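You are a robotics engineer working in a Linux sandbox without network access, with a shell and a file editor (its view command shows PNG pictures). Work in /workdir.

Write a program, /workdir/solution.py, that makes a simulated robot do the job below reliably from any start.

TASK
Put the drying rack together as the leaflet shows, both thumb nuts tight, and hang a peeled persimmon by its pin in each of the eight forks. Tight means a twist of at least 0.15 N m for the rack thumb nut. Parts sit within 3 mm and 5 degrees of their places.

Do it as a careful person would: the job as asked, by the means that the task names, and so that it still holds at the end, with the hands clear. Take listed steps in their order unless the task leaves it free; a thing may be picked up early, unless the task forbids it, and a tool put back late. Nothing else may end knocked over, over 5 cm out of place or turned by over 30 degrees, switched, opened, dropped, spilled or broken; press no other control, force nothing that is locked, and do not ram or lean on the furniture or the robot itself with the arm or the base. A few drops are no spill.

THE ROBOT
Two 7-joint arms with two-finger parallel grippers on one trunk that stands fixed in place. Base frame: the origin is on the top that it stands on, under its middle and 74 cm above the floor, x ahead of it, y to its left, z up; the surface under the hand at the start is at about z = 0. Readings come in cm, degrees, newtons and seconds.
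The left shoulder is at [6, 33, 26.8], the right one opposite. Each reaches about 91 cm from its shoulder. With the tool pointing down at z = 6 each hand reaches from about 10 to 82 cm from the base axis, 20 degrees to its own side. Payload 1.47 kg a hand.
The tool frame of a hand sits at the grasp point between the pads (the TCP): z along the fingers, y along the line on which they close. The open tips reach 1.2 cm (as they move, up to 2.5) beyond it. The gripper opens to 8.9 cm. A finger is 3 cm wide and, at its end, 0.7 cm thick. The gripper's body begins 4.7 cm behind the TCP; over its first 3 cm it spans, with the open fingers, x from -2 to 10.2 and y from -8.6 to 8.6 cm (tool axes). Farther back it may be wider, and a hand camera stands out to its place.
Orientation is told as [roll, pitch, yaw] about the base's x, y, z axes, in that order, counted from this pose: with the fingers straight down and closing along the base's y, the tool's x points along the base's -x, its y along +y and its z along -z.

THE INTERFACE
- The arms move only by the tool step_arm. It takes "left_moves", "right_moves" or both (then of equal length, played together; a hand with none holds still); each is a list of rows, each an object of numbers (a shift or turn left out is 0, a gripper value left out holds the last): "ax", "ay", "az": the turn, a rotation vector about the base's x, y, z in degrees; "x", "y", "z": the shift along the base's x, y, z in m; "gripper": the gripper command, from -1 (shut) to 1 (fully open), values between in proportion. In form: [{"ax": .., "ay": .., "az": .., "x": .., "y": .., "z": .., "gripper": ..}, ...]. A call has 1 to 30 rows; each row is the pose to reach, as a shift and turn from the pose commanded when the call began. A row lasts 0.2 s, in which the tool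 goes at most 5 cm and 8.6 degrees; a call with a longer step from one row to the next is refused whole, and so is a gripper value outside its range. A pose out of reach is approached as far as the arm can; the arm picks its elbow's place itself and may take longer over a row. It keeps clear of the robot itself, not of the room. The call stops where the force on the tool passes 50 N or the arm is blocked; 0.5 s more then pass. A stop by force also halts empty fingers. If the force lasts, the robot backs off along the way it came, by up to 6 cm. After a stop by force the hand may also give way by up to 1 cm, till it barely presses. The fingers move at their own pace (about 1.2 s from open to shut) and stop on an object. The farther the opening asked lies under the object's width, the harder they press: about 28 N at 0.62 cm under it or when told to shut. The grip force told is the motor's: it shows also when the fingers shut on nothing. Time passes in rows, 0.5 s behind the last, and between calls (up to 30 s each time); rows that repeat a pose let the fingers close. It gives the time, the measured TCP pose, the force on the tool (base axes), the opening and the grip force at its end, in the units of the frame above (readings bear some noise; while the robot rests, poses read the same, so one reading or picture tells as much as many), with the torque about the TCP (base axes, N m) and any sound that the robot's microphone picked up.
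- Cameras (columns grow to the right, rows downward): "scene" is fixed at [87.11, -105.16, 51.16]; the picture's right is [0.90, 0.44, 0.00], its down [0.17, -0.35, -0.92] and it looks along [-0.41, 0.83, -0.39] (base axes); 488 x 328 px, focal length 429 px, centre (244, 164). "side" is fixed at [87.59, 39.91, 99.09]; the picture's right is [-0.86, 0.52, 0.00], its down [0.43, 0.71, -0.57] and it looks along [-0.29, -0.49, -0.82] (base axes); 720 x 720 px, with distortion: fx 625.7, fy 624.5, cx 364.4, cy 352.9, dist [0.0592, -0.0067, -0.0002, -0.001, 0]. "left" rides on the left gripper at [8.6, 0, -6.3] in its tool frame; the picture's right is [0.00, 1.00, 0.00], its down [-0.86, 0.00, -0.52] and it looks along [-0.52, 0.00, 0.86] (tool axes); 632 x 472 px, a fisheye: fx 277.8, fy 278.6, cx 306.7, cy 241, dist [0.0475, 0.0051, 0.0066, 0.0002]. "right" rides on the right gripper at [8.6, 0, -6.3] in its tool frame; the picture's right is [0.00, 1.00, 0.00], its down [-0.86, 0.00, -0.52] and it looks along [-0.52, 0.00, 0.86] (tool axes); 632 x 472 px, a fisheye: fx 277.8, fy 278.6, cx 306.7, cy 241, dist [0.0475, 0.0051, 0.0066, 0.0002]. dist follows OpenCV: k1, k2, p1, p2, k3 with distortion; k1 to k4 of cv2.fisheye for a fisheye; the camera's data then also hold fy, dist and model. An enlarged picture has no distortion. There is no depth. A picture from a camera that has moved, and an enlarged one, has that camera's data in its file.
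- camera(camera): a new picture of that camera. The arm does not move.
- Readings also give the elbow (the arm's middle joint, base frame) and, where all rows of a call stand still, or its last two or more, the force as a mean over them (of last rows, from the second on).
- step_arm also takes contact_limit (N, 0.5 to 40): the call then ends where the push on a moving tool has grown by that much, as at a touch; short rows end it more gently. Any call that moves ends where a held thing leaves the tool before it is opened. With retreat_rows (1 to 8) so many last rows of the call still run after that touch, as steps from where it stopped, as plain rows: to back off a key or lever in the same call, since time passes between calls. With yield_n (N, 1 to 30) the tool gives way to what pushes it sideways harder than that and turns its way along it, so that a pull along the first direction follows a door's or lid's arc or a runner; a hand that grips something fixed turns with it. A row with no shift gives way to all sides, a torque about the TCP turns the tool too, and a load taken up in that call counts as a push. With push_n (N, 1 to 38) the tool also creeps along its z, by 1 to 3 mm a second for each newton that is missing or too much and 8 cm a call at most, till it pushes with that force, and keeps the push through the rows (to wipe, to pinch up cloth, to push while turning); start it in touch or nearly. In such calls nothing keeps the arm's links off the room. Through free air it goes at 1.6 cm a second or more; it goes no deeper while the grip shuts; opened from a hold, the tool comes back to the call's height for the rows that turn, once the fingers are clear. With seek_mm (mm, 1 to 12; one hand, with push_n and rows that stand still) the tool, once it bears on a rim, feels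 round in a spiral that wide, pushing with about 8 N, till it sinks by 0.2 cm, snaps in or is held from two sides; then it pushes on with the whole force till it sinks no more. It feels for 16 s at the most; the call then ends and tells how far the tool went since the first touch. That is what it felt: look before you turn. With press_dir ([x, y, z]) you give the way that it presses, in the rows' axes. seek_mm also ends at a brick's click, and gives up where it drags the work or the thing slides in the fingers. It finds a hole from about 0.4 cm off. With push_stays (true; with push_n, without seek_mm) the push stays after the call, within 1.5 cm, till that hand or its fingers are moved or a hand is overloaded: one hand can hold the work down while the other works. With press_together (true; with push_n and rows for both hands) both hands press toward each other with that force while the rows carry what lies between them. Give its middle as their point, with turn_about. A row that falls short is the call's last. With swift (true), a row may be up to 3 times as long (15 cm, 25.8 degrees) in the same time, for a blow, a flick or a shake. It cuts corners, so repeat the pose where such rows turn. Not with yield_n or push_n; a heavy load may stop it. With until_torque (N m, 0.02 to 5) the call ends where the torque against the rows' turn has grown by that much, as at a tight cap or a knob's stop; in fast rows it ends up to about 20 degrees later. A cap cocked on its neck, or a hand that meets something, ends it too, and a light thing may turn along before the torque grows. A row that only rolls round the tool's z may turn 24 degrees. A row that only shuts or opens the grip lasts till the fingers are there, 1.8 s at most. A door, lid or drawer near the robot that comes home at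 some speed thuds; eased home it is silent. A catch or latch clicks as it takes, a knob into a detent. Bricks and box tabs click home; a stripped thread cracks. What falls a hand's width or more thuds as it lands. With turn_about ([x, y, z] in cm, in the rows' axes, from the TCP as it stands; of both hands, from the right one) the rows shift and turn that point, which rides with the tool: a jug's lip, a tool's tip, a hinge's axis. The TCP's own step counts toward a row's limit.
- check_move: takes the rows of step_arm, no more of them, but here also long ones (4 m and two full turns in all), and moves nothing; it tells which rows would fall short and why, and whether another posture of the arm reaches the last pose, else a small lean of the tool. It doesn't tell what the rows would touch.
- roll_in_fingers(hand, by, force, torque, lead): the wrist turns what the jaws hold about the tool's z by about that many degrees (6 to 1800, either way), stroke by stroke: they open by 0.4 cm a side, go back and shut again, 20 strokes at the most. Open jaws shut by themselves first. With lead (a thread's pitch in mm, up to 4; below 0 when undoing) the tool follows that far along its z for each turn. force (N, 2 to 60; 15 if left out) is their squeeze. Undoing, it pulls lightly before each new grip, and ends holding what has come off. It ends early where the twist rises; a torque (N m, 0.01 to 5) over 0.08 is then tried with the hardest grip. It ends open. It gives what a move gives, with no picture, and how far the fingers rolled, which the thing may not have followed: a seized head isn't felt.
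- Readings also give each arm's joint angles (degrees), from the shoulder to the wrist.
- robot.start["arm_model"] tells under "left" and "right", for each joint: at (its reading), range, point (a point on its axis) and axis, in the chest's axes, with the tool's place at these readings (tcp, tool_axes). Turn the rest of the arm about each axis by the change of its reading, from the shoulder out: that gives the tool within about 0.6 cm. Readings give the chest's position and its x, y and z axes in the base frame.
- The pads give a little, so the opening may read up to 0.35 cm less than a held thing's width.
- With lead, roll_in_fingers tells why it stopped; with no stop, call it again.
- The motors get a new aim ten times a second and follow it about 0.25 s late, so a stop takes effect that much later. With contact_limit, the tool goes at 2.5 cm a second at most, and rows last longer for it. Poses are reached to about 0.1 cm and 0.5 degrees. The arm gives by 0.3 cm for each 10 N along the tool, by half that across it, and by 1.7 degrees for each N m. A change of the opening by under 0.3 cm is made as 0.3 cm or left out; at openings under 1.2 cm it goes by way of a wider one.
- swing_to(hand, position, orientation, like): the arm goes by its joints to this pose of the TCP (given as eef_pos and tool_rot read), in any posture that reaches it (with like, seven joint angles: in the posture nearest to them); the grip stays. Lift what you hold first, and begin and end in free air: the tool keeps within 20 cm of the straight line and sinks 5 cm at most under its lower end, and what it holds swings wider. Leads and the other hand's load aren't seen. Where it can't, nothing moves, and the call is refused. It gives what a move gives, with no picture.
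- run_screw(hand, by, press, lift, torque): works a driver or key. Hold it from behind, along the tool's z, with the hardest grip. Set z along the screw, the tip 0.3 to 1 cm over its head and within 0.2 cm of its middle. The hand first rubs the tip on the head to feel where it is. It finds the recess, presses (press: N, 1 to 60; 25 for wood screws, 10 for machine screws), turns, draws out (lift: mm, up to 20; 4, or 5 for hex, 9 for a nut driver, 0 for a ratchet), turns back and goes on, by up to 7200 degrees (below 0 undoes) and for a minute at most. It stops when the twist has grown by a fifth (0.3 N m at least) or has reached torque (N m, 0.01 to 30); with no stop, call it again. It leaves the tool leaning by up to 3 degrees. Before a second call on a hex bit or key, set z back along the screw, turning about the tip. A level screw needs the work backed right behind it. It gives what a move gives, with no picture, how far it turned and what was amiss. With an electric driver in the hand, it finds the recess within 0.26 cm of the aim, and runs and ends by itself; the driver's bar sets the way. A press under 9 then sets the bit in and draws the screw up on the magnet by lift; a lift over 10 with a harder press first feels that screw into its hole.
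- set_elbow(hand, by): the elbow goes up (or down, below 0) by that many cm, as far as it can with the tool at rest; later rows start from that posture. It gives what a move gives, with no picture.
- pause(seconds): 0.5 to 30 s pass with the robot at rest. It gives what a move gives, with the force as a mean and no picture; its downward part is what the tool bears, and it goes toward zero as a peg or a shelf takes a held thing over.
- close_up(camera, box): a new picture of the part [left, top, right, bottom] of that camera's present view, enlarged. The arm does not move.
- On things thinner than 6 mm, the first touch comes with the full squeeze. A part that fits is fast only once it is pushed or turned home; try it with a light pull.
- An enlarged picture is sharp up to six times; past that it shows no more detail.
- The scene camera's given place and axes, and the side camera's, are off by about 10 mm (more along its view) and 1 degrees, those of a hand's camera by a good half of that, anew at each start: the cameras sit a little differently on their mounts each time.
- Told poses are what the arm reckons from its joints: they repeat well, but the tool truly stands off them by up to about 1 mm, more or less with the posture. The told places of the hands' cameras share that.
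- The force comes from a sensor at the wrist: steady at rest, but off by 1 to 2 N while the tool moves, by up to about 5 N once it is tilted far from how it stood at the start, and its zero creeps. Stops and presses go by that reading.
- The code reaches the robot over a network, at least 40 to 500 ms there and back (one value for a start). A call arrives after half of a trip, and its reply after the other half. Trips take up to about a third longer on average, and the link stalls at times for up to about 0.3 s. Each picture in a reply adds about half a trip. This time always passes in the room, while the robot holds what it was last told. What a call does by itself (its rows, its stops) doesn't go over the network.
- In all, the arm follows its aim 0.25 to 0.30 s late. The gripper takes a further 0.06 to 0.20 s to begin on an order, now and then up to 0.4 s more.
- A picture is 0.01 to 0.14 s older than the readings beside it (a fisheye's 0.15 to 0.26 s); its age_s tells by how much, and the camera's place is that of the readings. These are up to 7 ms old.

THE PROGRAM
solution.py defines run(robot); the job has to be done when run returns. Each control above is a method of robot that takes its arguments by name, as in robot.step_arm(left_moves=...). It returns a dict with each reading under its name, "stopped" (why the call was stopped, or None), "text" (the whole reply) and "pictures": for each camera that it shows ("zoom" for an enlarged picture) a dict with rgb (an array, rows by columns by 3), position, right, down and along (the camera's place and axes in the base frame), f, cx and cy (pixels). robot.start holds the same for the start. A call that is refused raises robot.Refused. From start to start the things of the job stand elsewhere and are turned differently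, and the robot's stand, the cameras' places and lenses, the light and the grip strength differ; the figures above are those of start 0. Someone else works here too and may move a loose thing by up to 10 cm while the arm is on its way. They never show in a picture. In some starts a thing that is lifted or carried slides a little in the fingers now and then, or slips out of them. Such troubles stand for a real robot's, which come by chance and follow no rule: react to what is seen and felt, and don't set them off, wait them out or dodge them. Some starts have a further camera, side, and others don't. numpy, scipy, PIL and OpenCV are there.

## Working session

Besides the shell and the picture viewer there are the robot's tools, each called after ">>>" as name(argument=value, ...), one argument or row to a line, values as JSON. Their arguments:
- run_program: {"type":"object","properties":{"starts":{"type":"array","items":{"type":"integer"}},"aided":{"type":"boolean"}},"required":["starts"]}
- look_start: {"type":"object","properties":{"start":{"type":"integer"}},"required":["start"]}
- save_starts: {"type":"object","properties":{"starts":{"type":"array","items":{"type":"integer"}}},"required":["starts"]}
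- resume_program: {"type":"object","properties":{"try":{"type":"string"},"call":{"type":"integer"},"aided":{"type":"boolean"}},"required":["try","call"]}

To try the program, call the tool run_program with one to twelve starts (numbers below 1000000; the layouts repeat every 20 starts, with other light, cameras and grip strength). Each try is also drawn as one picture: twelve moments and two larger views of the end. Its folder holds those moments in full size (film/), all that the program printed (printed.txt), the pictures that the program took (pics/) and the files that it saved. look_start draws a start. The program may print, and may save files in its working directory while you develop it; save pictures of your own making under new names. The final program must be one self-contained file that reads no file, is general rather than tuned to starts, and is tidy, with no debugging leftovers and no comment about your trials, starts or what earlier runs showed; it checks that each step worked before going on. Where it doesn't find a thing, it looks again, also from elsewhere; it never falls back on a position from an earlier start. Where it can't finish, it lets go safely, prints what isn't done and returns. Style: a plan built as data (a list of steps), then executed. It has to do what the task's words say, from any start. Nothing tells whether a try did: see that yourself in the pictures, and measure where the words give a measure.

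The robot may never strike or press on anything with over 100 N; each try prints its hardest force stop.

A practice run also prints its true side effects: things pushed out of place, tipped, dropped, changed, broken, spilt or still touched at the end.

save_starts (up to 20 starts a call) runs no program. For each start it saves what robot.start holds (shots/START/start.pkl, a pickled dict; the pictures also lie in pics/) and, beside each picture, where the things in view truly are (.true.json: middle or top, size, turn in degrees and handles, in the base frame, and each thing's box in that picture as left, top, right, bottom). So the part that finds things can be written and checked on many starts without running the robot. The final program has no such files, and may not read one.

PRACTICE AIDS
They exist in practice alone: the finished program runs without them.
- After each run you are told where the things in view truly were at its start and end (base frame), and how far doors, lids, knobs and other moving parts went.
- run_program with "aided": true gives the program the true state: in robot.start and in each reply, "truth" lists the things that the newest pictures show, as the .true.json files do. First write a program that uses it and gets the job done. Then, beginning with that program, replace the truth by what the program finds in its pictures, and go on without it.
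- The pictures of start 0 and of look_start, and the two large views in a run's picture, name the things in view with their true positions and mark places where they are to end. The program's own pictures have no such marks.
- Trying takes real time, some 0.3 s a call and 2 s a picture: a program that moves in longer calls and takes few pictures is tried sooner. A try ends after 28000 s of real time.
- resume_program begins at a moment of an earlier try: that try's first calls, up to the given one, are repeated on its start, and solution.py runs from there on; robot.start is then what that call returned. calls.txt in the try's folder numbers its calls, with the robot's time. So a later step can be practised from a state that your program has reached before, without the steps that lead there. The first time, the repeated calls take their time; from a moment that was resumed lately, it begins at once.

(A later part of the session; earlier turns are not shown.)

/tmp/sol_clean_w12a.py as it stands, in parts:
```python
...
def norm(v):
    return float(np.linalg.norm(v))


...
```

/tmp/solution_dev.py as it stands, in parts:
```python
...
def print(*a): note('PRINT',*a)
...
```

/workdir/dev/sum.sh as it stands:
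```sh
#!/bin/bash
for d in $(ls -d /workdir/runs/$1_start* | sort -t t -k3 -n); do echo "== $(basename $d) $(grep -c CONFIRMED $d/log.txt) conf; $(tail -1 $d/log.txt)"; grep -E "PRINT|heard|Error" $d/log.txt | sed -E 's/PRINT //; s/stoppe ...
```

>>> run_program(
  starts=[3000,3001,3002,3003,3004,3005,3006,3007,3008,3009],
)

```text
start 3000: the program ran to its end; ended at 1263 s after 649 calls; force stops 0; side effects: none; picture: runs/057_start3000/film.png
truly, at the start (base frame, cm): drying rack base middle [49.8, -7.7, 2.4], turned 82.0 degrees; rack post middle [41.5, -42.5, 7.1], turned 90.0 degrees; rack post middle [41.5, -33.5, 7.1], turned 90.0 degrees; fork rail middle [58.3, 27.8, 2.3], turned -5.0 degrees; peeled persimmon middle [62.5, -46.2, 3.8], turned 90.0 degrees; peeled persimmon middle [62.5, -38.0, 3.8], turned 127.0 degrees; peeled persimmon middle [62.5, -29.8, 3.8], turned 164.0 degrees; peeled persimmon middle [53.5, -46.2, 3.8], turned -159.0 degrees; peeled persimmon middle [53.5, -38.0, 3.8], turned -122.0 degrees; peeled persimmon middle [53.5, -29.8, 3.8], turned -85.0 degrees; peeled persimmon middle [63.8, 16.4, 3.8], turned -89.0 degrees; peeled persimmon middle [54.9, 15.0, 3.8], turned -10.0 degrees; rack thumb nut middle [47.3, 17.4, 1.5], turned 8.0 degrees; rack thumb nut middle [42.1, 11.0, 1.5], turned -29.0 degrees; drying rack leaflet middle [23.7, 2.9, 13.3], turned 89.0 degrees; persimmon tray middle [52.5, -38.0, 1.3], turned 90.0 degrees
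truly, at the end (base frame, cm): drying rack base middle [49.8, -7.7, 2.4], turned 82.0 degrees; rack post middle [48.6, -15.6, 8.6], turned 79.0 degrees; rack post middle [50.9, 0.3, 8.6], turned 79.0 degrees; fork rail middle [49.7, -7.7, 13.3], turned -98.0 degrees; peeled persimmon middle [52.5, -20.2, 10.0], turned 82.0 degrees; peeled persimmon middle [53.8, -12.3, 10.0], turned 109.0 degrees; peeled persimmon middle [54.9, -4.4, 10.0], turned 148.0 degrees; peeled persimmon middle [43.6, -19.0, 10.0], turned -165.0 degrees; peeled persimmon middle [44.7, -10.9, 10.0], turned -140.0 degrees; peeled persimmon middle [45.8, -3.1, 10.0], turned -100.0 degrees; peeled persimmon middle [55.8, 3.5, 10.0], turned -71.0 degrees; peeled persimmon middle [46.8, 4.9, 10.0], turned 13.0 degrees; rack thumb nut middle [50.9, 0.3, 15.0], turned -15.0 degrees; rack thumb nut middle [48.6, -15.6, 15.0], turned -108.0 degrees; patchwork cloth middle [32.0, 48.3, 2.4], its own corners [[31.7, 49.5, 0.6], [35.0, 59.9, 0.6], [29.1, 44.7, 3.1], [35.2, 43.0, 1.4]], 15% lying open; flat bamboo basket middle [34.5, 49.5, 1.8], turned 90.0 degrees
the rail at the posts: the rail doesn't go down on the posts
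the persimmon at fork 1: the persimmon has moved
the persimmon at fork 1: the right hand was stopped: stopped in row 6 (right hand): the held thing left the tool; the commanded pose is now the measured one
the persimmon at fork 5: the right hand was stopped: stopped in row 13 (right hand): the held thing left the tool; the commanded pose is now the measured one
The rack is built and all eight persimmons hang in it.

start 3001: the program ran to its end; ended at 1136 s after 543 calls; force stops 0; side effects: none; picture: runs/057_start3001/film.png
truly, at the start (base frame, cm): drying rack base middle [48.2, -6.8, 2.4], turned 90.0 degrees; rack post middle [43.0, -40.5, 7.1], turned 85.0 degrees; rack post middle [43.7, -31.6, 7.1], turned 85.0 degrees; fork rail middle [52.5, 27.0, 2.3], turned -180.0 degrees; peeled persimmon middle [63.6, -46.0, 3.8], turned 85.0 degrees; peeled persimmon middle [64.3, -37.8, 3.8], turned 122.0 degrees; peeled persimmon middle [67.4, -29.3, 3.8], turned -146.0 degrees; peeled persimmon middle [54.6, -45.2, 3.8], turned -164.0 degrees; peeled persimmon middle [55.3, -37.1, 3.8], turned -127.0 degrees; peeled persimmon middle [56.0, -28.9, 3.8], turned -90.0 degrees; peeled persimmon middle [63.0, 15.0, 3.8], turned -48.0 degrees; peeled persimmon middle [54.5, 15.0, 3.8], turned -11.0 degrees; rack thumb nut middle [48.5, 15.0, 1.5], turned 86.0 degrees; rack thumb nut middle [38.4, 14.0, 1.5], turned 63.0 degrees; persimmon tray middle [54.3, -37.0, 1.3], turned 85.0 degrees; fork rail tray middle [52.5, 22.0, 0.8], turned 90.0 degrees
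truly, at the end (base frame, cm): drying rack base middle [48.2, -6.8, 2.4], turned 90.0 degrees; rack post middle [48.2, -14.8, 8.6], turned 88.0 degrees; rack post middle [48.1, 1.2, 8.6], turned 87.0 degrees; fork rail middle [48.2, -6.8, 13.3], turned 91.0 degrees; peeled persimmon middle [53.0, -18.7, 10.0], turned 81.0 degrees; peeled persimmon middle [52.9, -10.7, 10.0], turned 136.0 degrees; peeled persimmon middle [52.7, -2.7, 10.0], turned -142.0 degrees; peeled persimmon middle [43.9, -18.8, 10.0], turned -143.0 degrees; peeled persimmon middle [43.8, -10.8, 10.0], turned -135.0 degrees; peeled persimmon middle [43.6, -2.9, 10.0], turned -94.0 degrees; peeled persimmon middle [52.6, 5.2, 10.0], turned -15.0 degrees; peeled persimmon middle [43.4, 5.1, 10.0], turned 15.0 degrees; rack thumb nut middle [48.1, 1.2, 15.0], turned 81.0 degrees; rack thumb nut middle [48.2, -14.8, 15.0], turned 37.0 degrees; patchwork cloth middle [32.0, 48.3, 2.4], its own corners [[31.7, 49.5, 0.6], [35.0, 59.9, 0.6], [29.1, 44.7, 3.1], [35.2, 43.0, 1.4]], 15% lying open; flat bamboo basket middle [34.5, 49.5, 1.8], turned 90.0 degrees
The rack is built and all eight persimmons hang in it.

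start 3002: the program ran to its end; ended at 1202 s after 560 calls; force stops 0; side effects: none; picture: runs/057_start3002/film.png
truly, at the start (base frame, cm): drying rack base middle [51.8, -4.5, 2.4], turned 176.0 degrees; rack post middle [41.5, -42.5, 7.1], turned 90.0 degrees; rack post middle [41.5, -33.5, 7.1], turned 90.0 degrees; fork rail middle [52.0, 27.4, 2.3], turned -179.0 degrees; peeled persimmon middle [62.5, -46.2, 3.8], turned 90.0 degrees; peeled persimmon middle [62.5, -38.0, 3.8], turned 127.0 degrees; peeled persimmon middle [66.8, -21.9, 3.3], turned 14.0 degrees; peeled persimmon middle [53.5, -46.2, 3.8], turned -159.0 degrees; peeled persimmon middle [53.5, -38.0, 3.8], turned -122.0 degrees; peeled persimmon middle [53.5, -29.8, 3.8], turned -85.0 degrees; peeled persimmon middle [62.7, 15.5, 3.8], turned -47.0 degrees; peeled persimmon middle [54.2, 15.4, 3.8], turned -10.0 degrees; rack thumb nut middle [47.7, 14.1, 1.5], turned -91.0 degrees; rack thumb nut middle [39.6, 12.3, 1.5], turned -151.0 degrees; drying rack leaflet middle [24.2, -6.5, 13.3], turned 92.0 degrees; persimmon tray middle [52.5, -38.0, 1.3], turned 90.0 degrees
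truly, at the end (base frame, cm): drying rack base middle [51.8, -4.5, 2.4], turned 176.0 degrees; rack post middle [59.7, -5.0, 8.6], turned 84.0 degrees; rack post middle [43.8, -4.0, 8.6], turned 84.0 degrees; fork rail middle [51.8, -4.6, 13.3], turned 176.0 degrees; peeled persimmon middle [55.6, -9.3, 10.0], turned -176.0 degrees; peeled persimmon middle [56.2, -0.4, 10.0], turned 41.0 degrees; peeled persimmon middle [63.7, -9.9, 10.0], turned 84.0 degrees; peeled persimmon middle [39.6, -8.3, 10.0], turned -61.0 degrees; peeled persimmon middle [47.5, -8.8, 10.0], turned -33.0 degrees; peeled persimmon middle [40.1, 0.7, 10.0], turned 4.0 degrees; peeled persimmon middle [64.0, -0.9, 10.0], turned -127.0 degrees; peeled persimmon middle [48.1, 0.1, 10.0], turned -97.0 degrees; rack thumb nut middle [59.7, -5.0, 15.0], turned -100.0 degrees; rack thumb nut middle [43.8, -4.0, 15.0], turned 122.0 degrees; patchwork cloth middle [32.0, 48.3, 2.4], its own corners [[31.7, 49.5, 0.6], [35.0, 59.9, 0.6], [29.1, 44.7, 3.1], [35.2, 43.0, 1.4]], 15% lying open; flat bamboo basket middle [34.5, 49.5, 1.8], turned 90.0 degrees
The rack is built and all eight persimmons hang in it.

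start 3003: the program ran to its end; ended at 1051 s after 549 calls; force stops 0; side effects: none; picture: runs/057_start3003/film.png
truly, at the start (base frame, cm): drying rack base middle [51.4, -7.2, 2.4], turned 164.0 degrees; rack post middle [43.2, -37.9, 7.1], turned 86.0 degrees; rack post middle [43.8, -28.9, 7.1], turned 86.0 degrees; fork rail middle [52.5, 27.0, 2.3], turned -180.0 degrees; peeled persimmon middle [63.9, -43.0, 3.8], turned 86.0 degrees; peeled persimmon middle [64.4, -34.8, 3.8], turned 123.0 degrees; peeled persimmon middle [65.0, -26.7, 3.8], turned 160.0 degrees; peeled persimmon middle [54.9, -42.4, 3.8], turned -163.0 degrees; peeled persimmon middle [51.3, -33.9, 3.8], turned 99.0 degrees; peeled persimmon middle [56.0, -26.0, 3.8], turned -89.0 degrees; peeled persimmon middle [63.0, 15.0, 3.8], turned -48.0 degrees; peeled persimmon middle [54.5, 15.0, 3.8], turned -11.0 degrees; rack thumb nut middle [45.2, 13.4, 1.5], turned 178.0 degrees; rack thumb nut middle [34.1, 21.1, 1.0], turned -79.0 degrees; fork rail tray middle [52.5, 22.0, 0.8], turned 90.0 degrees; drying rack leaflet middle [23.6, -8.8, 13.3], turned 93.0 degrees
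truly, at the end (base frame, cm): drying rack base middle [51.4, -7.2, 2.4], turned 164.0 degrees; rack post middle [59.1, -9.4, 8.6], turned 71.0 degrees; rack post middle [43.7, -4.9, 8.6], turned 161.0 degrees; fork rail middle [51.4, -7.2, 13.3], turned 164.0 degrees; peeled persimmon middle [61.8, -14.9, 10.0], turned 179.0 degrees; peeled persimmon middle [56.5, -3.9, 10.0], turned -158.0 degrees; peeled persimmon middle [64.3, -6.1, 10.0], turned 60.0 degrees; peeled persimmon middle [38.7, -8.3, 10.0], turned -83.0 degrees; peeled persimmon middle [46.4, -10.5, 10.0], turned 163.0 degrees; peeled persimmon middle [54.0, -12.6, 10.0], turned -21.0 degrees; peeled persimmon middle [48.8, -1.8, 10.0], turned -145.0 degrees; peeled persimmon middle [40.9, 0.4, 10.0], turned -90.0 degrees; rack thumb nut middle [59.1, -9.4, 15.0], turned 110.0 degrees; rack thumb nut middle [43.7, -4.9, 15.0], turned -68.0 degrees; patchwork cloth middle [32.0, 48.3, 2.4], its own corners [[31.7, 49.5, 0.6], [35.0, 59.9, 0.6], [29.1, 44.7, 3.1], [35.2, 43.0, 1.4]], 15% lying open; flat bamboo basket middle [34.5, 49.5, 1.8], turned 90.0 degrees
The rack is built and all eight persimmons hang in it.

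start 3004: the program ran to its end; ended at 1092 s after 551 calls; force stops 0; side effects: none; picture: runs/057_start3004/film.png
truly, at the start (base frame, cm): drying rack base middle [52.8, -4.4, 2.4], turned -15.0 degrees; rack post middle [43.4, -42.9, 7.1], turned 89.0 degrees; rack post middle [43.5, -33.9, 7.1], turned 89.0 degrees; fork rail middle [52.5, 27.0, 2.3], turned 180.0 degrees; peeled persimmon middle [64.3, -46.9, 3.8], turned 89.0 degrees; peeled persimmon middle [64.4, -38.7, 3.8], turned 126.0 degrees; peeled persimmon middle [67.4, -21.4, 3.3], turned -104.0 degrees; peeled persimmon middle [55.3, -46.8, 3.8], turned -160.0 degrees; peeled persimmon middle [55.4, -38.6, 3.8], turned -123.0 degrees; peeled persimmon middle [55.6, -30.4, 3.8], turned -86.0 degrees; peeled persimmon middle [63.0, 15.0, 3.8], turned -48.0 degrees; peeled persimmon middle [54.9, 13.3, 3.8], turned 90.0 degrees; rack thumb nut middle [48.4, 11.7, 1.5], turned 43.0 degrees; rack thumb nut middle [43.0, 11.9, 1.5], turned -178.0 degrees; drying rack leaflet middle [23.9, -2.9, 13.3], turned 90.0 degrees; fork rail tray middle [52.5, 22.0, 0.8], turned 90.0 degrees
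truly, at the end (base frame, cm): drying rack base middle [52.8, -4.4, 2.4], turned -15.0 degrees; rack post middle [60.5, -6.5, 8.6], turned 72.0 degrees; rack post middle [45.1, -2.4, 8.6], turned 162.0 degrees; fork rail middle [52.9, -4.5, 13.3], turned 165.0 degrees; peeled persimmon middle [55.6, -9.8, 10.0], turned -170.0 degrees; peeled persimmon middle [63.2, -11.8, 10.0], turned -160.0 degrees; peeled persimmon middle [57.9, -1.1, 10.0], turned -45.0 degrees; peeled persimmon middle [40.1, -5.8, 10.0], turned -63.0 degrees; peeled persimmon middle [47.8, -7.8, 10.0], turned -55.0 degrees; peeled persimmon middle [42.5, 3.0, 10.0], turned -14.0 degrees; peeled persimmon middle [65.7, -3.1, 10.0], turned -135.0 degrees; peeled persimmon middle [50.2, 1.0, 10.0], turned -8.0 degrees; rack thumb nut middle [60.5, -6.5, 15.0], turned -24.0 degrees; rack thumb nut middle [45.1, -2.4, 15.0], turned 106.0 degrees; patchwork cloth middle [32.1, 48.3, 2.4], its own corners [[31.8, 49.5, 0.6], [35.0, 59.9, 0.6], [29.1, 44.6, 3.1], [35.2, 43.0, 1.4]], 15% lying open; flat bamboo basket middle [34.5, 49.5, 1.8], turned 90.0 degrees
The rack is built and all eight persimmons hang in it.

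start 3005: the program ran to its end; ended at 1216 s after 564 calls; force stops 0; side effects: none; picture: runs/057_start3005/film.png
truly, at the start (base frame, cm): drying rack base middle [49.1, -7.5, 2.4], turned 87.0 degrees; rack post middle [43.3, -42.8, 7.1], turned 92.0 degrees; rack post middle [42.9, -33.8, 7.1], turned 92.0 degrees; fork rail middle [52.5, 27.0, 2.3], turned -180.0 degrees; peeled persimmon middle [64.4, -45.6, 3.8], turned 92.0 degrees; peeled persimmon middle [64.0, -37.4, 3.8], turned 129.0 degrees; peeled persimmon middle [63.7, -29.3, 3.8], turned 166.0 degrees; peeled persimmon middle [55.4, -46.0, 3.8], turned -157.0 degrees; peeled persimmon middle [55.0, -37.8, 3.8], turned -120.0 degrees; peeled persimmon middle [54.7, -29.6, 3.8], turned -83.0 degrees; peeled persimmon middle [63.0, 15.0, 3.8], turned -48.0 degrees; peeled persimmon middle [54.5, 15.0, 3.8], turned -11.0 degrees; rack thumb nut middle [44.6, 13.9, 1.5], turned 89.0 degrees; rack thumb nut middle [39.8, 12.2, 1.5], turned -149.0 degrees; drying rack leaflet middle [24.8, -6.8, 13.3], turned 90.0 degrees; fork rail tray middle [52.5, 22.0, 0.8], turned 90.0 degrees
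truly, at the end (base frame, cm): drying rack base middle [49.1, -7.5, 2.4], turned 87.0 degrees; rack post middle [48.7, -15.4, 8.6], turned 84.0 degrees; rack post middle [49.5, 0.5, 8.6], turned 84.0 degrees; fork rail middle [49.1, -7.5, 13.3], turned 87.0 degrees; peeled persimmon middle [53.0, -19.8, 10.0], turned 89.0 degrees; peeled persimmon middle [53.4, -11.7, 10.0], turned 133.0 degrees; peeled persimmon middle [53.8, -3.6, 10.0], turned 159.0 degrees; peeled persimmon middle [43.9, -19.2, 10.0], turned -157.0 degrees; peeled persimmon middle [44.3, -11.2, 10.0], turned -108.0 degrees; peeled persimmon middle [44.7, -3.3, 10.0], turned -77.0 degrees; peeled persimmon middle [54.2, 4.2, 10.0], turned -31.0 degrees; peeled persimmon middle [45.0, 4.8, 10.0], turned 4.0 degrees; rack thumb nut middle [49.5, 0.5, 15.0], turned 33.0 degrees; rack thumb nut middle [48.7, -15.4, 15.0], turned 128.0 degrees; patchwork cloth middle [32.1, 48.3, 2.4], its own corners [[31.8, 49.5, 0.6], [35.0, 59.9, 0.6], [29.1, 44.6, 3.1], [35.2, 43.0, 1.4]], 15% lying open; flat bamboo basket middle [34.5, 49.5, 1.8], turned 90.0 degrees
the persimmon at fork 4: the persimmon has moved
The rack is built and all eight persimmons hang in it.

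start 3006: the program ran to its end; ended at 1058 s after 575 calls; force stops 0; side effects: none; picture: runs/057_start3006/film.png
truly, at the start (base frame, cm): drying rack base middle [55.7, -8.6, 2.4], turned 89.0 degrees; rack post middle [40.9, -42.6, 7.1], turned 90.0 degrees; rack post middle [40.9, -33.6, 7.1], turned 90.0 degrees; fork rail middle [51.9, 25.7, 2.3], turned 179.0 degrees; peeled persimmon middle [61.9, -46.5, 3.8], turned 90.0 degrees; peeled persimmon middle [61.9, -38.3, 3.8], turned 127.0 degrees; peeled persimmon middle [62.0, -30.1, 3.8], turned 164.0 degrees; peeled persimmon middle [52.9, -46.4, 3.8], turned -159.0 degrees; peeled persimmon middle [52.9, -38.2, 3.8], turned -122.0 degrees; peeled persimmon middle [53.0, -30.0, 3.8], turned -85.0 degrees; peeled persimmon middle [62.2, 13.5, 3.8], turned -49.0 degrees; peeled persimmon middle [53.7, 13.7, 3.8], turned -12.0 degrees; rack thumb nut middle [46.2, 13.8, 1.5], turned 89.0 degrees; rack thumb nut middle [42.7, 10.1, 1.5], turned -153.0 degrees; drying rack leaflet middle [23.8, -13.1, 13.3], turned 90.0 degrees; fork rail tray middle [51.8, 20.7, 0.8], turned 89.0 degrees
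truly, at the end (base frame, cm): drying rack base middle [55.7, -8.6, 2.4], turned 89.0 degrees; rack post middle [55.5, -16.5, 8.6], turned 86.0 degrees; rack post middle [55.8, -0.6, 8.6], turned 86.0 degrees; fork rail middle [55.7, -8.6, 13.3], turned 89.0 degrees; peeled persimmon middle [60.2, -20.7, 10.0], turned 114.0 degrees; peeled persimmon middle [60.3, -12.6, 10.0], turned 125.0 degrees; peeled persimmon middle [60.4, -4.7, 10.0], turned -165.0 degrees; peeled persimmon middle [51.1, -20.5, 10.0], turned -147.0 degrees; peeled persimmon middle [51.2, -12.7, 10.0], turned -106.0 degrees; peeled persimmon middle [51.2, -4.5, 10.0], turned -86.0 degrees; peeled persimmon middle [60.5, 3.1, 10.0], turned -16.0 degrees; peeled persimmon middle [51.3, 3.4, 10.0], turned -2.0 degrees; rack thumb nut middle [55.8, -0.6, 15.0], turned 79.0 degrees; rack thumb nut middle [55.5, -16.5, 15.0], turned 83.0 degrees; patchwork cloth middle [32.0, 48.3, 2.4], its own corners [[31.7, 49.5, 0.6], [35.0, 59.9, 0.6], [29.1, 44.7, 3.1], [35.2, 43.0, 1.4]], 15% lying open; flat bamboo basket middle [34.5, 49.5, 1.8], turned 90.0 degrees
the rail at the posts: the left hand was stopped: stopped in row 5 (left hand): the held thing left the tool; the commanded pose is now the measured one
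The rack is built and all eight persimmons hang in it.

start 3007: the program ran to its end; ended at 1291 s after 582 calls; force stops 0; side effects: none; picture: runs/057_start3007/film.png
truly, at the start (base frame, cm): drying rack base middle [51.0, -5.5, 2.4], turned -174.0 degrees; rack post middle [42.0, -43.2, 7.1], turned 93.0 degrees; rack post middle [41.5, -34.2, 7.1], turned 93.0 degrees; fork rail middle [54.4, 28.2, 2.3], turned 1.0 degrees; peeled persimmon middle [63.2, -45.8, 3.8], turned 93.0 degrees; peeled persimmon middle [62.7, -37.6, 3.8], turned 130.0 degrees; peeled persimmon middle [62.3, -29.4, 3.8], turned 167.0 degrees; peeled persimmon middle [54.2, -46.3, 3.8], turned -156.0 degrees; peeled persimmon middle [53.8, -38.1, 3.8], turned -119.0 degrees; peeled persimmon middle [53.3, -29.9, 3.8], turned -82.0 degrees; peeled persimmon middle [61.2, 15.0, 3.8], turned 85.0 degrees; peeled persimmon middle [52.8, 10.3, 3.8], turned -19.0 degrees; rack thumb nut middle [47.5, 16.7, 1.5], turned 20.0 degrees; rack thumb nut middle [40.1, 9.2, 1.5], turned -154.0 degrees; drying rack leaflet middle [23.5, -1.6, 13.3], turned 93.0 degrees; persimmon tray middle [52.8, -38.1, 1.3], turned 93.0 degrees
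truly, at the end (base frame, cm): drying rack base middle [50.9, -5.5, 2.4], turned -174.0 degrees; rack post middle [58.9, -4.6, 8.6], turned 93.0 degrees; rack post middle [43.0, -6.3, 8.6], turned 93.0 degrees; fork rail middle [50.9, -5.5, 13.3], turned 6.0 degrees; peeled persimmon middle [46.4, -1.5, 10.0], turned 28.0 degrees; peeled persimmon middle [55.5, -9.6, 10.0], turned -132.0 degrees; peeled persimmon middle [63.4, -8.7, 10.0], turned -91.0 degrees; peeled persimmon middle [39.6, -11.3, 10.0], turned -36.0 degrees; peeled persimmon middle [47.4, -10.4, 10.0], turned -32.0 degrees; peeled persimmon middle [38.4, -2.3, 10.0], turned -167.0 degrees; peeled persimmon middle [62.3, 0.3, 10.0], turned 32.0 degrees; peeled persimmon middle [54.4, -0.6, 10.0], turned -160.0 degrees; rack thumb nut middle [58.8, -4.7, 15.0], turned -94.0 degrees; rack thumb nut middle [43.0, -6.3, 15.0], turned 175.0 degrees; patchwork cloth middle [32.0, 48.3, 2.4], its own corners [[31.7, 49.5, 0.6], [35.0, 59.9, 0.6], [29.1, 44.7, 3.1], [35.2, 43.0, 1.4]], 15% lying open; flat bamboo basket middle [34.5, 49.5, 1.8], turned 90.0 degrees
the persimmon at fork 2: the persimmon has moved
The rack is built and all eight persimmons hang in it.

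start 3008: the program ran to its end; ended at 1572 s after 667 calls; force stops 0; side effects: none; picture: runs/057_start3008/film.png
truly, at the start (base frame, cm): drying rack base middle [53.7, -7.8, 2.4], turned -9.0 degrees; rack post middle [41.2, -41.6, 7.1], turned 83.0 degrees; rack post middle [42.2, -32.7, 7.1], turned 83.0 degrees; fork rail middle [55.3, 26.9, 2.3], turned 179.0 degrees; peeled persimmon middle [61.6, -47.8, 3.8], turned 83.0 degrees; peeled persimmon middle [62.6, -39.6, 3.8], turned 120.0 degrees; peeled persimmon middle [63.5, -31.5, 3.8], turned 157.0 degrees; peeled persimmon middle [49.7, -46.9, 3.8], turned -66.0 degrees; peeled persimmon middle [53.6, -38.6, 3.8], turned -129.0 degrees; peeled persimmon middle [54.6, -30.4, 3.8], turned -92.0 degrees; peeled persimmon middle [63.0, 15.0, 3.8], turned -48.0 degrees; peeled persimmon middle [54.5, 15.0, 3.8], turned -11.0 degrees; rack thumb nut middle [40.2, 16.1, 1.5], turned 10.0 degrees; rack thumb nut middle [35.9, 5.9, 1.3], turned -16.0 degrees; drying rack leaflet middle [24.0, -8.0, 13.3], turned 90.0 degrees; fork rail tray middle [52.5, 22.0, 0.8], turned 90.0 degrees
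truly, at the end (base frame, cm): drying rack base middle [53.7, -7.8, 2.4], turned -9.0 degrees; rack post middle [61.6, -9.1, 8.6], turned 79.0 degrees; rack post middle [45.8, -6.6, 8.6], turned 78.0 degrees; fork rail middle [53.8, -7.8, 13.3], turned 171.0 degrees; peeled persimmon middle [56.9, -12.9, 10.0], turned -177.0 degrees; peeled persimmon middle [64.9, -14.2, 10.0], turned -149.0 degrees; peeled persimmon middle [66.3, -5.3, 10.0], turned 61.0 degrees; peeled persimmon middle [41.2, -10.3, 10.0], turned 26.0 degrees; peeled persimmon middle [49.0, -11.6, 10.0], turned -53.0 degrees; peeled persimmon middle [42.6, -1.3, 10.0], turned -1.0 degrees; peeled persimmon middle [58.5, -4.0, 10.0], turned -140.0 degrees; peeled persimmon middle [50.4, -2.8, 10.0], turned -101.0 degrees; rack thumb nut middle [61.6, -9.1, 15.0], turned 30.0 degrees; rack thumb nut middle [45.8, -6.6, 15.0], turned 112.0 degrees; patchwork cloth middle [32.1, 48.3, 2.4], its own corners [[31.8, 49.5, 0.6], [35.0, 59.9, 0.6], [29.1, 44.6, 3.1], [35.2, 43.0, 1.4]], 15% lying open; flat bamboo basket middle [34.5, 49.5, 1.8], turned 90.0 degrees
The rack is built and all eight persimmons hang in it.

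start 3009: the program ran to its end; ended at 1358 s after 663 calls; force stops 0; side effects: none; picture: runs/057_start3009/film.png
truly, at the start (base frame, cm): drying rack base middle [57.2, -7.6, 2.4], turned -41.0 degrees; rack post middle [42.8, -42.3, 7.1], turned 89.0 degrees; rack post middle [43.0, -33.3, 7.1], turned 89.0 degrees; fork rail middle [52.5, 27.0, 2.3], turned -180.0 degrees; peeled persimmon middle [63.7, -46.5, 3.8], turned 89.0 degrees; peeled persimmon middle [63.9, -38.3, 3.8], turned 126.0 degrees; peeled persimmon middle [64.1, -30.1, 3.8], turned 163.0 degrees; peeled persimmon middle [48.2, -46.2, 3.8], turned 85.0 degrees; peeled persimmon middle [50.4, -38.4, 3.8], turned -10.0 degrees; peeled persimmon middle [55.1, -29.9, 3.8], turned -86.0 degrees; peeled persimmon middle [63.0, 15.0, 3.8], turned -48.0 degrees; peeled persimmon middle [54.5, 15.0, 3.8], turned -11.0 degrees; rack thumb nut middle [46.5, 13.7, 1.5], turned 20.0 degrees; rack thumb nut middle [38.1, 7.0, 1.0], turned -25.0 degrees; fork rail tray middle [52.5, 22.0, 0.8], turned 90.0 degrees; drying rack leaflet middle [23.6, -7.9, 13.3], turned 87.0 degrees
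truly, at the end (base frame, cm): drying rack base middle [57.2, -7.6, 2.4], turned -41.0 degrees; rack post middle [63.2, -12.8, 8.6], turned 137.0 degrees; rack post middle [51.2, -2.4, 8.6], turned 137.0 degrees; fork rail middle [57.1, -7.6, 13.3], turned 140.0 degrees; peeled persimmon middle [69.3, -11.8, 10.0], turned 147.0 degrees; peeled persimmon middle [45.1, -3.3, 10.0], turned -40.0 degrees; peeled persimmon middle [63.1, -6.6, 10.0], turned -161.0 degrees; peeled persimmon middle [51.0, -8.5, 10.0], turned 139.0 degrees; peeled persimmon middle [57.3, -13.6, 10.0], turned 47.0 degrees; peeled persimmon middle [63.4, -18.8, 10.0], turned -41.0 degrees; peeled persimmon middle [57.0, -1.5, 10.0], turned -160.0 degrees; peeled persimmon middle [51.0, 3.6, 10.0], turned -122.0 degrees; rack thumb nut middle [63.2, -12.8, 15.0], turned -4.0 degrees; rack thumb nut middle [51.2, -2.4, 15.0], turned -99.0 degrees; patchwork cloth middle [32.0, 48.3, 2.4], its own corners [[31.7, 49.5, 0.6], [35.0, 59.9, 0.6], [29.1, 44.7, 3.1], [35.2, 43.0, 1.4]], 15% lying open; flat bamboo basket middle [34.5, 49.5, 1.8], turned 90.0 degrees
the persimmon at fork 2: the persimmon has moved
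the persimmon at fork 2: the right hand was stopped: stopped in row 21 (right hand): the held thing left the tool; the commanded pose is now the measured one
the persimmon at fork 2: the right hand was stopped: stopped in row 4 (right hand): the held thing left the tool; the commanded pose is now the measured one
The rack is built and all eight persimmons hang in it.
```

View /workdir/runs/057_start3000/film.png

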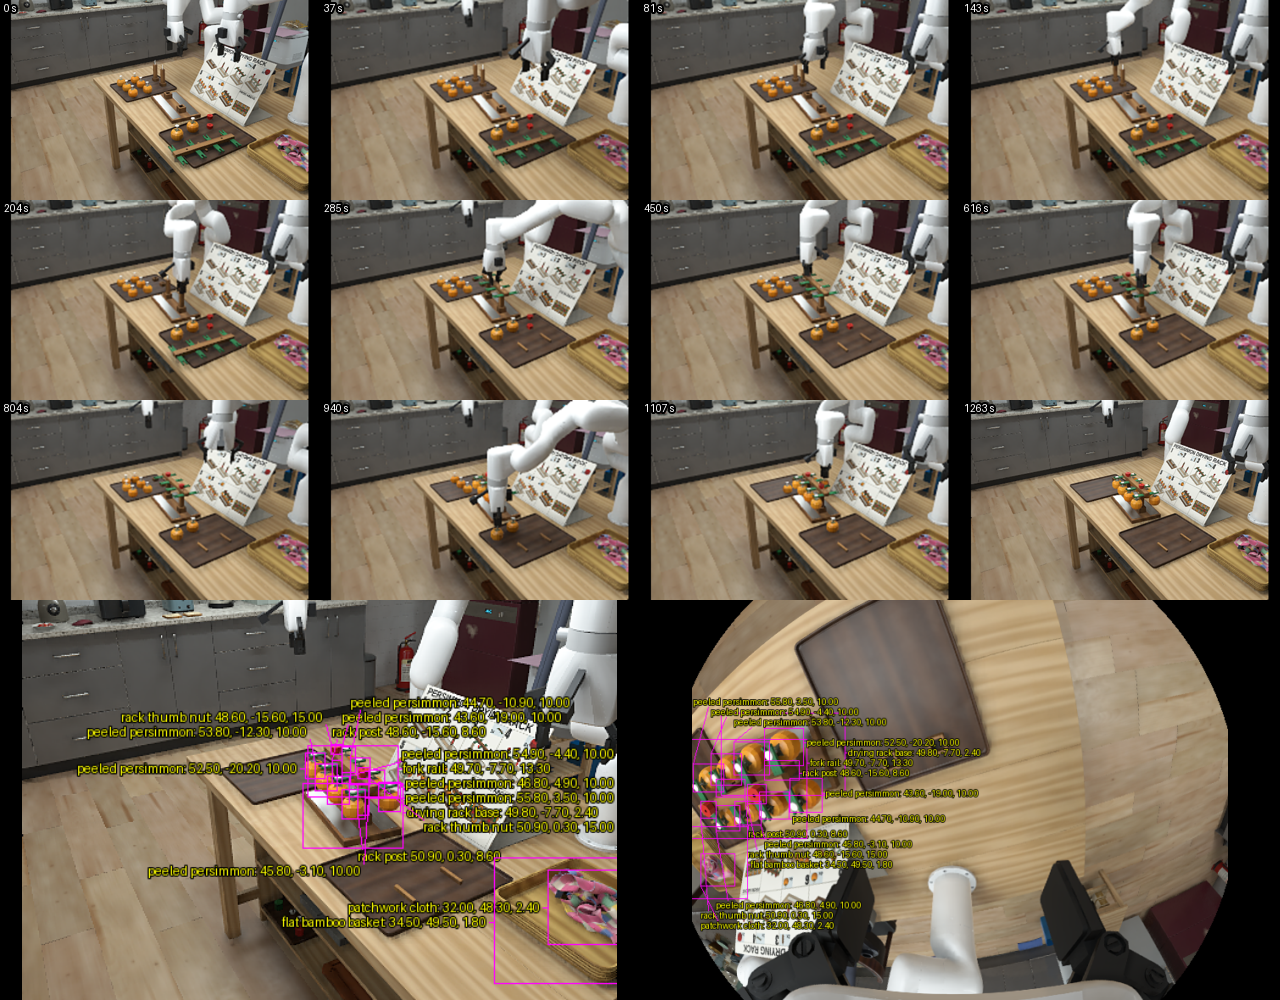

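```bash
cd /workdir && ls runs/057_start3000 runs/057_start3000/film && cat dev/chk.sh && dev/chk.sh 057 | tail -40
```

```text
runs/057_start3000:
calls.txt
film
film.png
pics
printed.txt
solution.py

runs/057_start3000/film:
00_0s.png
01_37s.png
02_81s.png
03_143s.png
04_204s.png
05_285s.png
06_450s.png
07_616s.png
08_804s.png
09_940s.png
10_1107s.png
11_1263s.png
#!/bin/bash
cd /workdir; dev/sum.sh $1 ${2:-10}
for d in runs/$1_start*; do echo "$(basename $d) $(grep -c NEAR $d/log.txt) near $(grep -c ELBOW $d/log.txt) elbow $(grep -c GENTLE $d/log.txt) gentle $(grep -E 'leant|TOUCH|refused|hardest|MOVED drying rack' $d/log.txt | head -4 | cut -c1-170)"; done
== 057_start3000  conf; 
  
== 057_start3001  conf; 
  
== 057_start3002  conf; 
  
== 057_start3003  conf; 
  
== 057_start3004  conf; 
  
== 057_start3005  conf; 
  
== 057_start3006  conf; 
  
== 057_start3007  conf; 
  
== 057_start3008  conf; 
  
== 057_start3009  conf; 
  
057_start3000  near  elbow  gentle 
057_start3001  near  elbow  gentle 
057_start3002  near  elbow  gentle 
057_start3003  near  elbow  gentle 
057_start3004  near  elbow  gentle 
057_start3005  near  elbow  gentle 
057_start3006  near  elbow  gentle 
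057_start3007  near  elbow  gentle 
057_start3008  near  elbow  gentle 
057_start3009  near  elbow  gentle grep: /workdir/runs/057_start3000/log.txt: No such file or directory
tail: cannot open '/workdir/runs/057_start3000/log.txt' for reading: No such file or directory
grep: /workdir/runs/057_start3000/log.txt: No such file or directory
grep: /workdir/runs/057_start3001/log.txt: No such file or directory
tail: cannot open '/workdir/runs/057_start3001/log.txt' for reading: No such file or directory
grep: /workdir/runs/057_start3001/log.txt: No such file or directory
grep: /workdir/runs/057_start3002/log.txt: No such file or directory
tail: cannot open '/workdir/runs/057_start3002/log.txt' for reading: No such file or directory
grep: /workdir/runs/057_start3002/log.txt: No such file or directory
grep: /workdir/runs/057_start3003/log.txt: No such file or directory
tail: cannot open '/workdir/runs/057_start3003/log.txt' for reading: No such file or directory
grep: /workdir/runs/057_start3003/log.txt: No such file or directory
grep: /workdir/runs/057_start3004/log.txt: No such file or directory
tail: cannot open '/workdir/runs/057_start3004/log.txt' for reading: No such file or directory
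grep: /workdir/runs/057_start3004/log.txt: No such file or directory
grep: /workdir/runs/057_start3005/log.txt: No such file or directory
tail: cannot open '/workdir/runs/057_start3005/log.txt' for reading: No such file or directory
grep: /workdir/runs/057_start3005/log.txt: No such file or directory
grep: /workdir/runs/057_start3006/log.txt: No such file or directory
tail: cannot open '/workdir/runs/057_start3006/log.txt' for reading: No such file or directory
grep: /workdir/runs/057_start3006/log.txt: No such file or directory
grep: /workdir/runs/057_start3007/log.txt: No such file or directory
tail: cannot open '/workdir/runs/057_start3007/log.txt' for reading: No such file or directory
grep: /workdir/runs/057_start3007/log.txt: No such file or directory
grep: /workdir/runs/057_start3008/log.txt: No such file or directory
tail: cannot open '/workdir/runs/057_start3008/log.txt' for reading: No such file or directory
grep: /workdir/runs/057_start3008/log.txt: No such file or directory
grep: /workdir/runs/057_start3009/log.txt: No such file or directory
tail: cannot open '/workdir/runs/057_start3009/log.txt' for reading: No such file or directory
grep: /workdir/runs/057_start3009/log.txt: No such file or directory
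grep: runs/057_start3000/log.txt: No such file or directory
grep: runs/057_start3000/log.txt: No such file or directory
grep: runs/057_start3000/log.txt: No such file or directory
grep: runs/057_start3000/log.txt: No such file or directory
grep: runs/057_start3001/log.txt: No such file or directory
grep: runs/057_start3001/log.txt: No such file or directory
grep: runs/057_start3001/log.txt: No such file or directory
grep: runs/057_start3001/log.txt: No such file or directory
grep: runs/057_start3002/log.txt: No such file or directory
grep: runs/057_start3002/log.txt: No such file or directory
grep: runs/057_start3002/log.txt: No such file or directory
grep: runs/057_start3002/log.txt: No such file or directory
grep: runs/057_start3003/log.txt: No such file or directory
grep: runs/057_start3003/log.txt: No such file or directory
grep: runs/057_start3003/log.txt: No such file or directory
grep: runs/057_start3003/log.txt: No such file or directory
grep: runs/057_start3004/log.txt: No such file or directory
grep: runs/057_start3004/log.txt: No such file or directory
grep: runs/057_start3004/log.txt: No such file or directory
grep: runs/057_start3004/log.txt: No such file or directory
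grep: runs/057_start3005/log.txt: No such file or directory
grep: runs/057_start3005/log.txt: No such file or directory
grep: runs/057_start3005/log.txt: No such file or directory
grep: runs/057_start3005/log.txt: No such file or directory
grep: runs/057_start3006/log.txt: No such file or directory
grep: runs/057_start3006/log.txt: No such file or directory
grep: runs/057_start3006/log.txt: No such file or directory
grep: runs/057_start3006/log.txt: No such file or directory
grep: runs/057_start3007/log.txt: No such file or directory
grep: runs/057_start3007/log.txt: No such file or directory
grep: runs/057_start3007/log.txt: No such file or directory
grep: runs/057_start3007/log.txt: No such file or directory
grep: runs/057_start3008/log.txt: No such file or directory
grep: runs/057_start3008/log.txt: No such file or directory
grep: runs/057_start3008/log.txt: No such file or directory
grep: runs/057_start3008/log.txt: No such file or directory
grep: runs/057_start3009/log.txt: No such file or directory
grep: runs/057_start3009/log.txt: No such file or directory
grep: runs/057_start3009/log.txt: No such file or directory
grep: runs/057_start3009/log.txt: No such file or directory
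```

```bash
cd /workdir && grep -n "FORK_SEAT\b.*=\|FORK_PLACES.*=\|POST_PITCH.*=" src/*.py | head; cat > /tmp/m57.py <<'E'
import numpy as np
D={
3000:((49.8,-7.7,82),[(48.6,-15.6,79),(50.9,.3,79)],(49.7,-7.7,-98),[(52.5,-20.2),(53.8,-12.3),(54.9,-4.4),(43.6,-19),(44.7,-10.9),(45.8,-3.1),(55.8,3.5),(46.8,4.9)]),
3001:((48.2,-6.8,90),[(48.2,-14.8,88),(48.1,1.2,87)],(48.2,-6.8,91),[(53,-18.7),(52.9,-10.7),(52.7,-2.7),(43.9,-18.8),(43.8,-10.8),(43.6,-2.9),(52.6,5.2),(43.4,5.1)]),
3002:((51.8,-4.5,176),[(59.7,-5,84),(43.8,-4,84)],(51.8,-4.6,176),[(55.6,-9.3),(56.2,-.4),(63.7,-9.9),(39.6,-8.3),(47.5,-8.8),(40.1,.7),(64,-.9),(48.1,.1)]),
3003:((51.4,-7.2,164),[(59.1,-9.4,71),(43.7,-4.9,161)],(51.4,-7.2,164),[(61.8,-14.9),(56.5,-3.9),(64.3,-6.1),(38.7,-8.3),(46.4,-10.5),(54,-12.6),(48.8,-1.8),(40.9,.4)]),
3004:((52.8,-4.4,-15),[(60.5,-6.5,72),(45.1,-2.4,162)],(52.9,-4.5,165),[(55.6,-9.8),(63.2,-11.8),(57.9,-1.1),(40.1,-5.8),(47.8,-7.8),(42.5,3),(65.7,-3.1),(50.2,1)]),
3005:((49.1,-7.5,87),[(48.7,-15.4,84),(49.5,.5,84)],(49.1,-7.5,87),[(53,-19.8),(53.4,-11.7),(53.8,-3.6),(43.9,-19.2),(44.3,-11.2),(44.7,-3.3),(54.2,4.2),(45,4.8)]),
3006:((55.7,-8.6,89),[(55.5,-16.5,86),(55.8,-.6,86)],(55.7,-8.6,89),[(60.2,-20.7),(60.3,-12.6),(60.4,-4.7),(51.1,-20.5),(51.2,-12.7),(51.2,-4.5),(60.5,3.1),(51.3,3.4)]),
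3007:((50.9,-5.5,-174),[(58.9,-4.6,93),(43,-6.3,93)],(50.9,-5.5,6),[(46.4,-1.5),(55.5,-9.6),(63.4,-8.7),(39.6,-11.3),(47.4,-10.4),(38.4,-2.3),(62.3,.3),(54.4,-.6)]),
3008:((53.7,-7.8,-9),[(61.6,-9.1,79),(45.8,-6.6,78)],(53.8,-7.8,171),[(56.9,-12.9),(64.9,-14.2),(66.3,-5.3),(41.2,-10.3),(49,-11.6),(42.6,-1.3),(58.5,-4),(50.4,-2.8)]),
3009:((57.2,-7.6,-41),[(63.2,-12.8,137),(51.2,-2.4,137)],(57.1,-7.6,140),[(69.3,-11.8),(45.1,-3.3),(63.1,-6.6),(51,-8.5),(57.3,-13.6),(63.4,-18.8),(57,-1.5),(51,3.6)]),
}
for k,(b,ps,r,fs) in D.items():
    def loc(p,o):
        a=np.radians(o[2]); d=np.array(p[:2])-o[:2]
        return np.array([d@[np.cos(a),np.sin(a)], d@[-np.sin(a),np.cos(a)]])
    pe=[np.hypot(abs(loc(p,b)[0])-8,loc(p,b)[1]) for p in ps]
    pa=[(p[2]-b[2]+45)%90-45 for p in ps]
    F=np.array([loc(f,r) for f in fs])
    print(k,'post',np.round(pe,2),pa,'rail',round(float(np.linalg.norm(loc(r,b))),2),(r[2]-b[2]+90)%180-90,'fruit |y|',np.round(sorted(abs(F[:,1])),2)[[0,-1]],'dx',round(max(min(abs(abs(x)-4),abs(abs(x)-12)) for x in F[:,0]),2), len({(round(x/4),y>0) for x,y in F}))
E
python3 /tmp/m57.py; cat runs/057_start3000/printed.txt | tail -12; tail -5 runs/057_start3000/calls.txt
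```

```text
src/25_parts.py:4:BASE_TOP, SOCKET_TOP, POST_PITCH = 2.0, 4.8, 8.0
src/25_parts.py:7:FORK_PITCH, FORK_TOP, FORK_SEAT = 8.0, 0.5, 4.55
src/25_parts.py:8:FORK_PLACES = tuple(FORK_PITCH * k for k in (-1.5, -0.5, 0.5, 1.5))
src/25_parts.py:19:        shape.prism(square(1.74) + [side * POST_PITCH, 0], BASE_TOP, SOCKET_TOP, bottom=0)
3000 post [0.09 0.08] [-3, -3] rail 0.1 0 fruit |y| [4.47 4.7 ] dx 0.14 8
3001 post [0.  0.1] [-2, -3] rail 0.0 1 fruit |y| [4.47 4.63] dx 0.08 8
3002 post [0.1  0.06] [-2, -2] rail 0.1 0 fruit |y| [4.42 4.54] dx 0.24 8
3003 post [0.01 0.1 ] [-3, -3] rail 0.0 0 fruit |y| [4.41 4.61] dx 0.19 8
3004 post [0.04 0.08] [-3, -3] rail 0.14 0 fruit |y| [4.39 4.67] dx 0.16 8
3005 post [0.09 0.02] [-3, -3] rail 0.0 0 fruit |y| [4.48 4.74] dx 0.14 8
3006 post [0.12 0.04] [-3, -3] rail 0.0 0 fruit |y| [4.39 4.71] dx 0.22 8
3007 post [0.08 0.07] [-3, -3] rail 0.0 0 fruit |y| [4.45 4.59] dx 0.16 8
3008 post [0.05 0.05] [-2, -3] rail 0.1 0 fruit |y| [4.41 4.67] dx 0.15 8
3009 post [0.06 0.06] [-2, -2] rail 0.1 1 fruit |y| [4.42 4.66] dx 0.13 8
the rail at the posts: the rail doesn't go down on the posts
the persimmon at fork 1: the persimmon has moved
the persimmon at fork 1: the right hand was stopped: stopped in row 6 (right hand): the held thing left the tool; the commanded pose is now the measured one
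the persimmon at fork 5: the right hand was stopped: stopped in row 13 (right hand): the held thing left the tool; the commanded pose is now the measured one
The rack is built and all eight persimmons hang in it.
645 1252.5 s step_arm
646 1254.8 s step_arm
647 1255.0 s close_up
648 1260.2 s step_arm
649 1263.3 s step_arm
```

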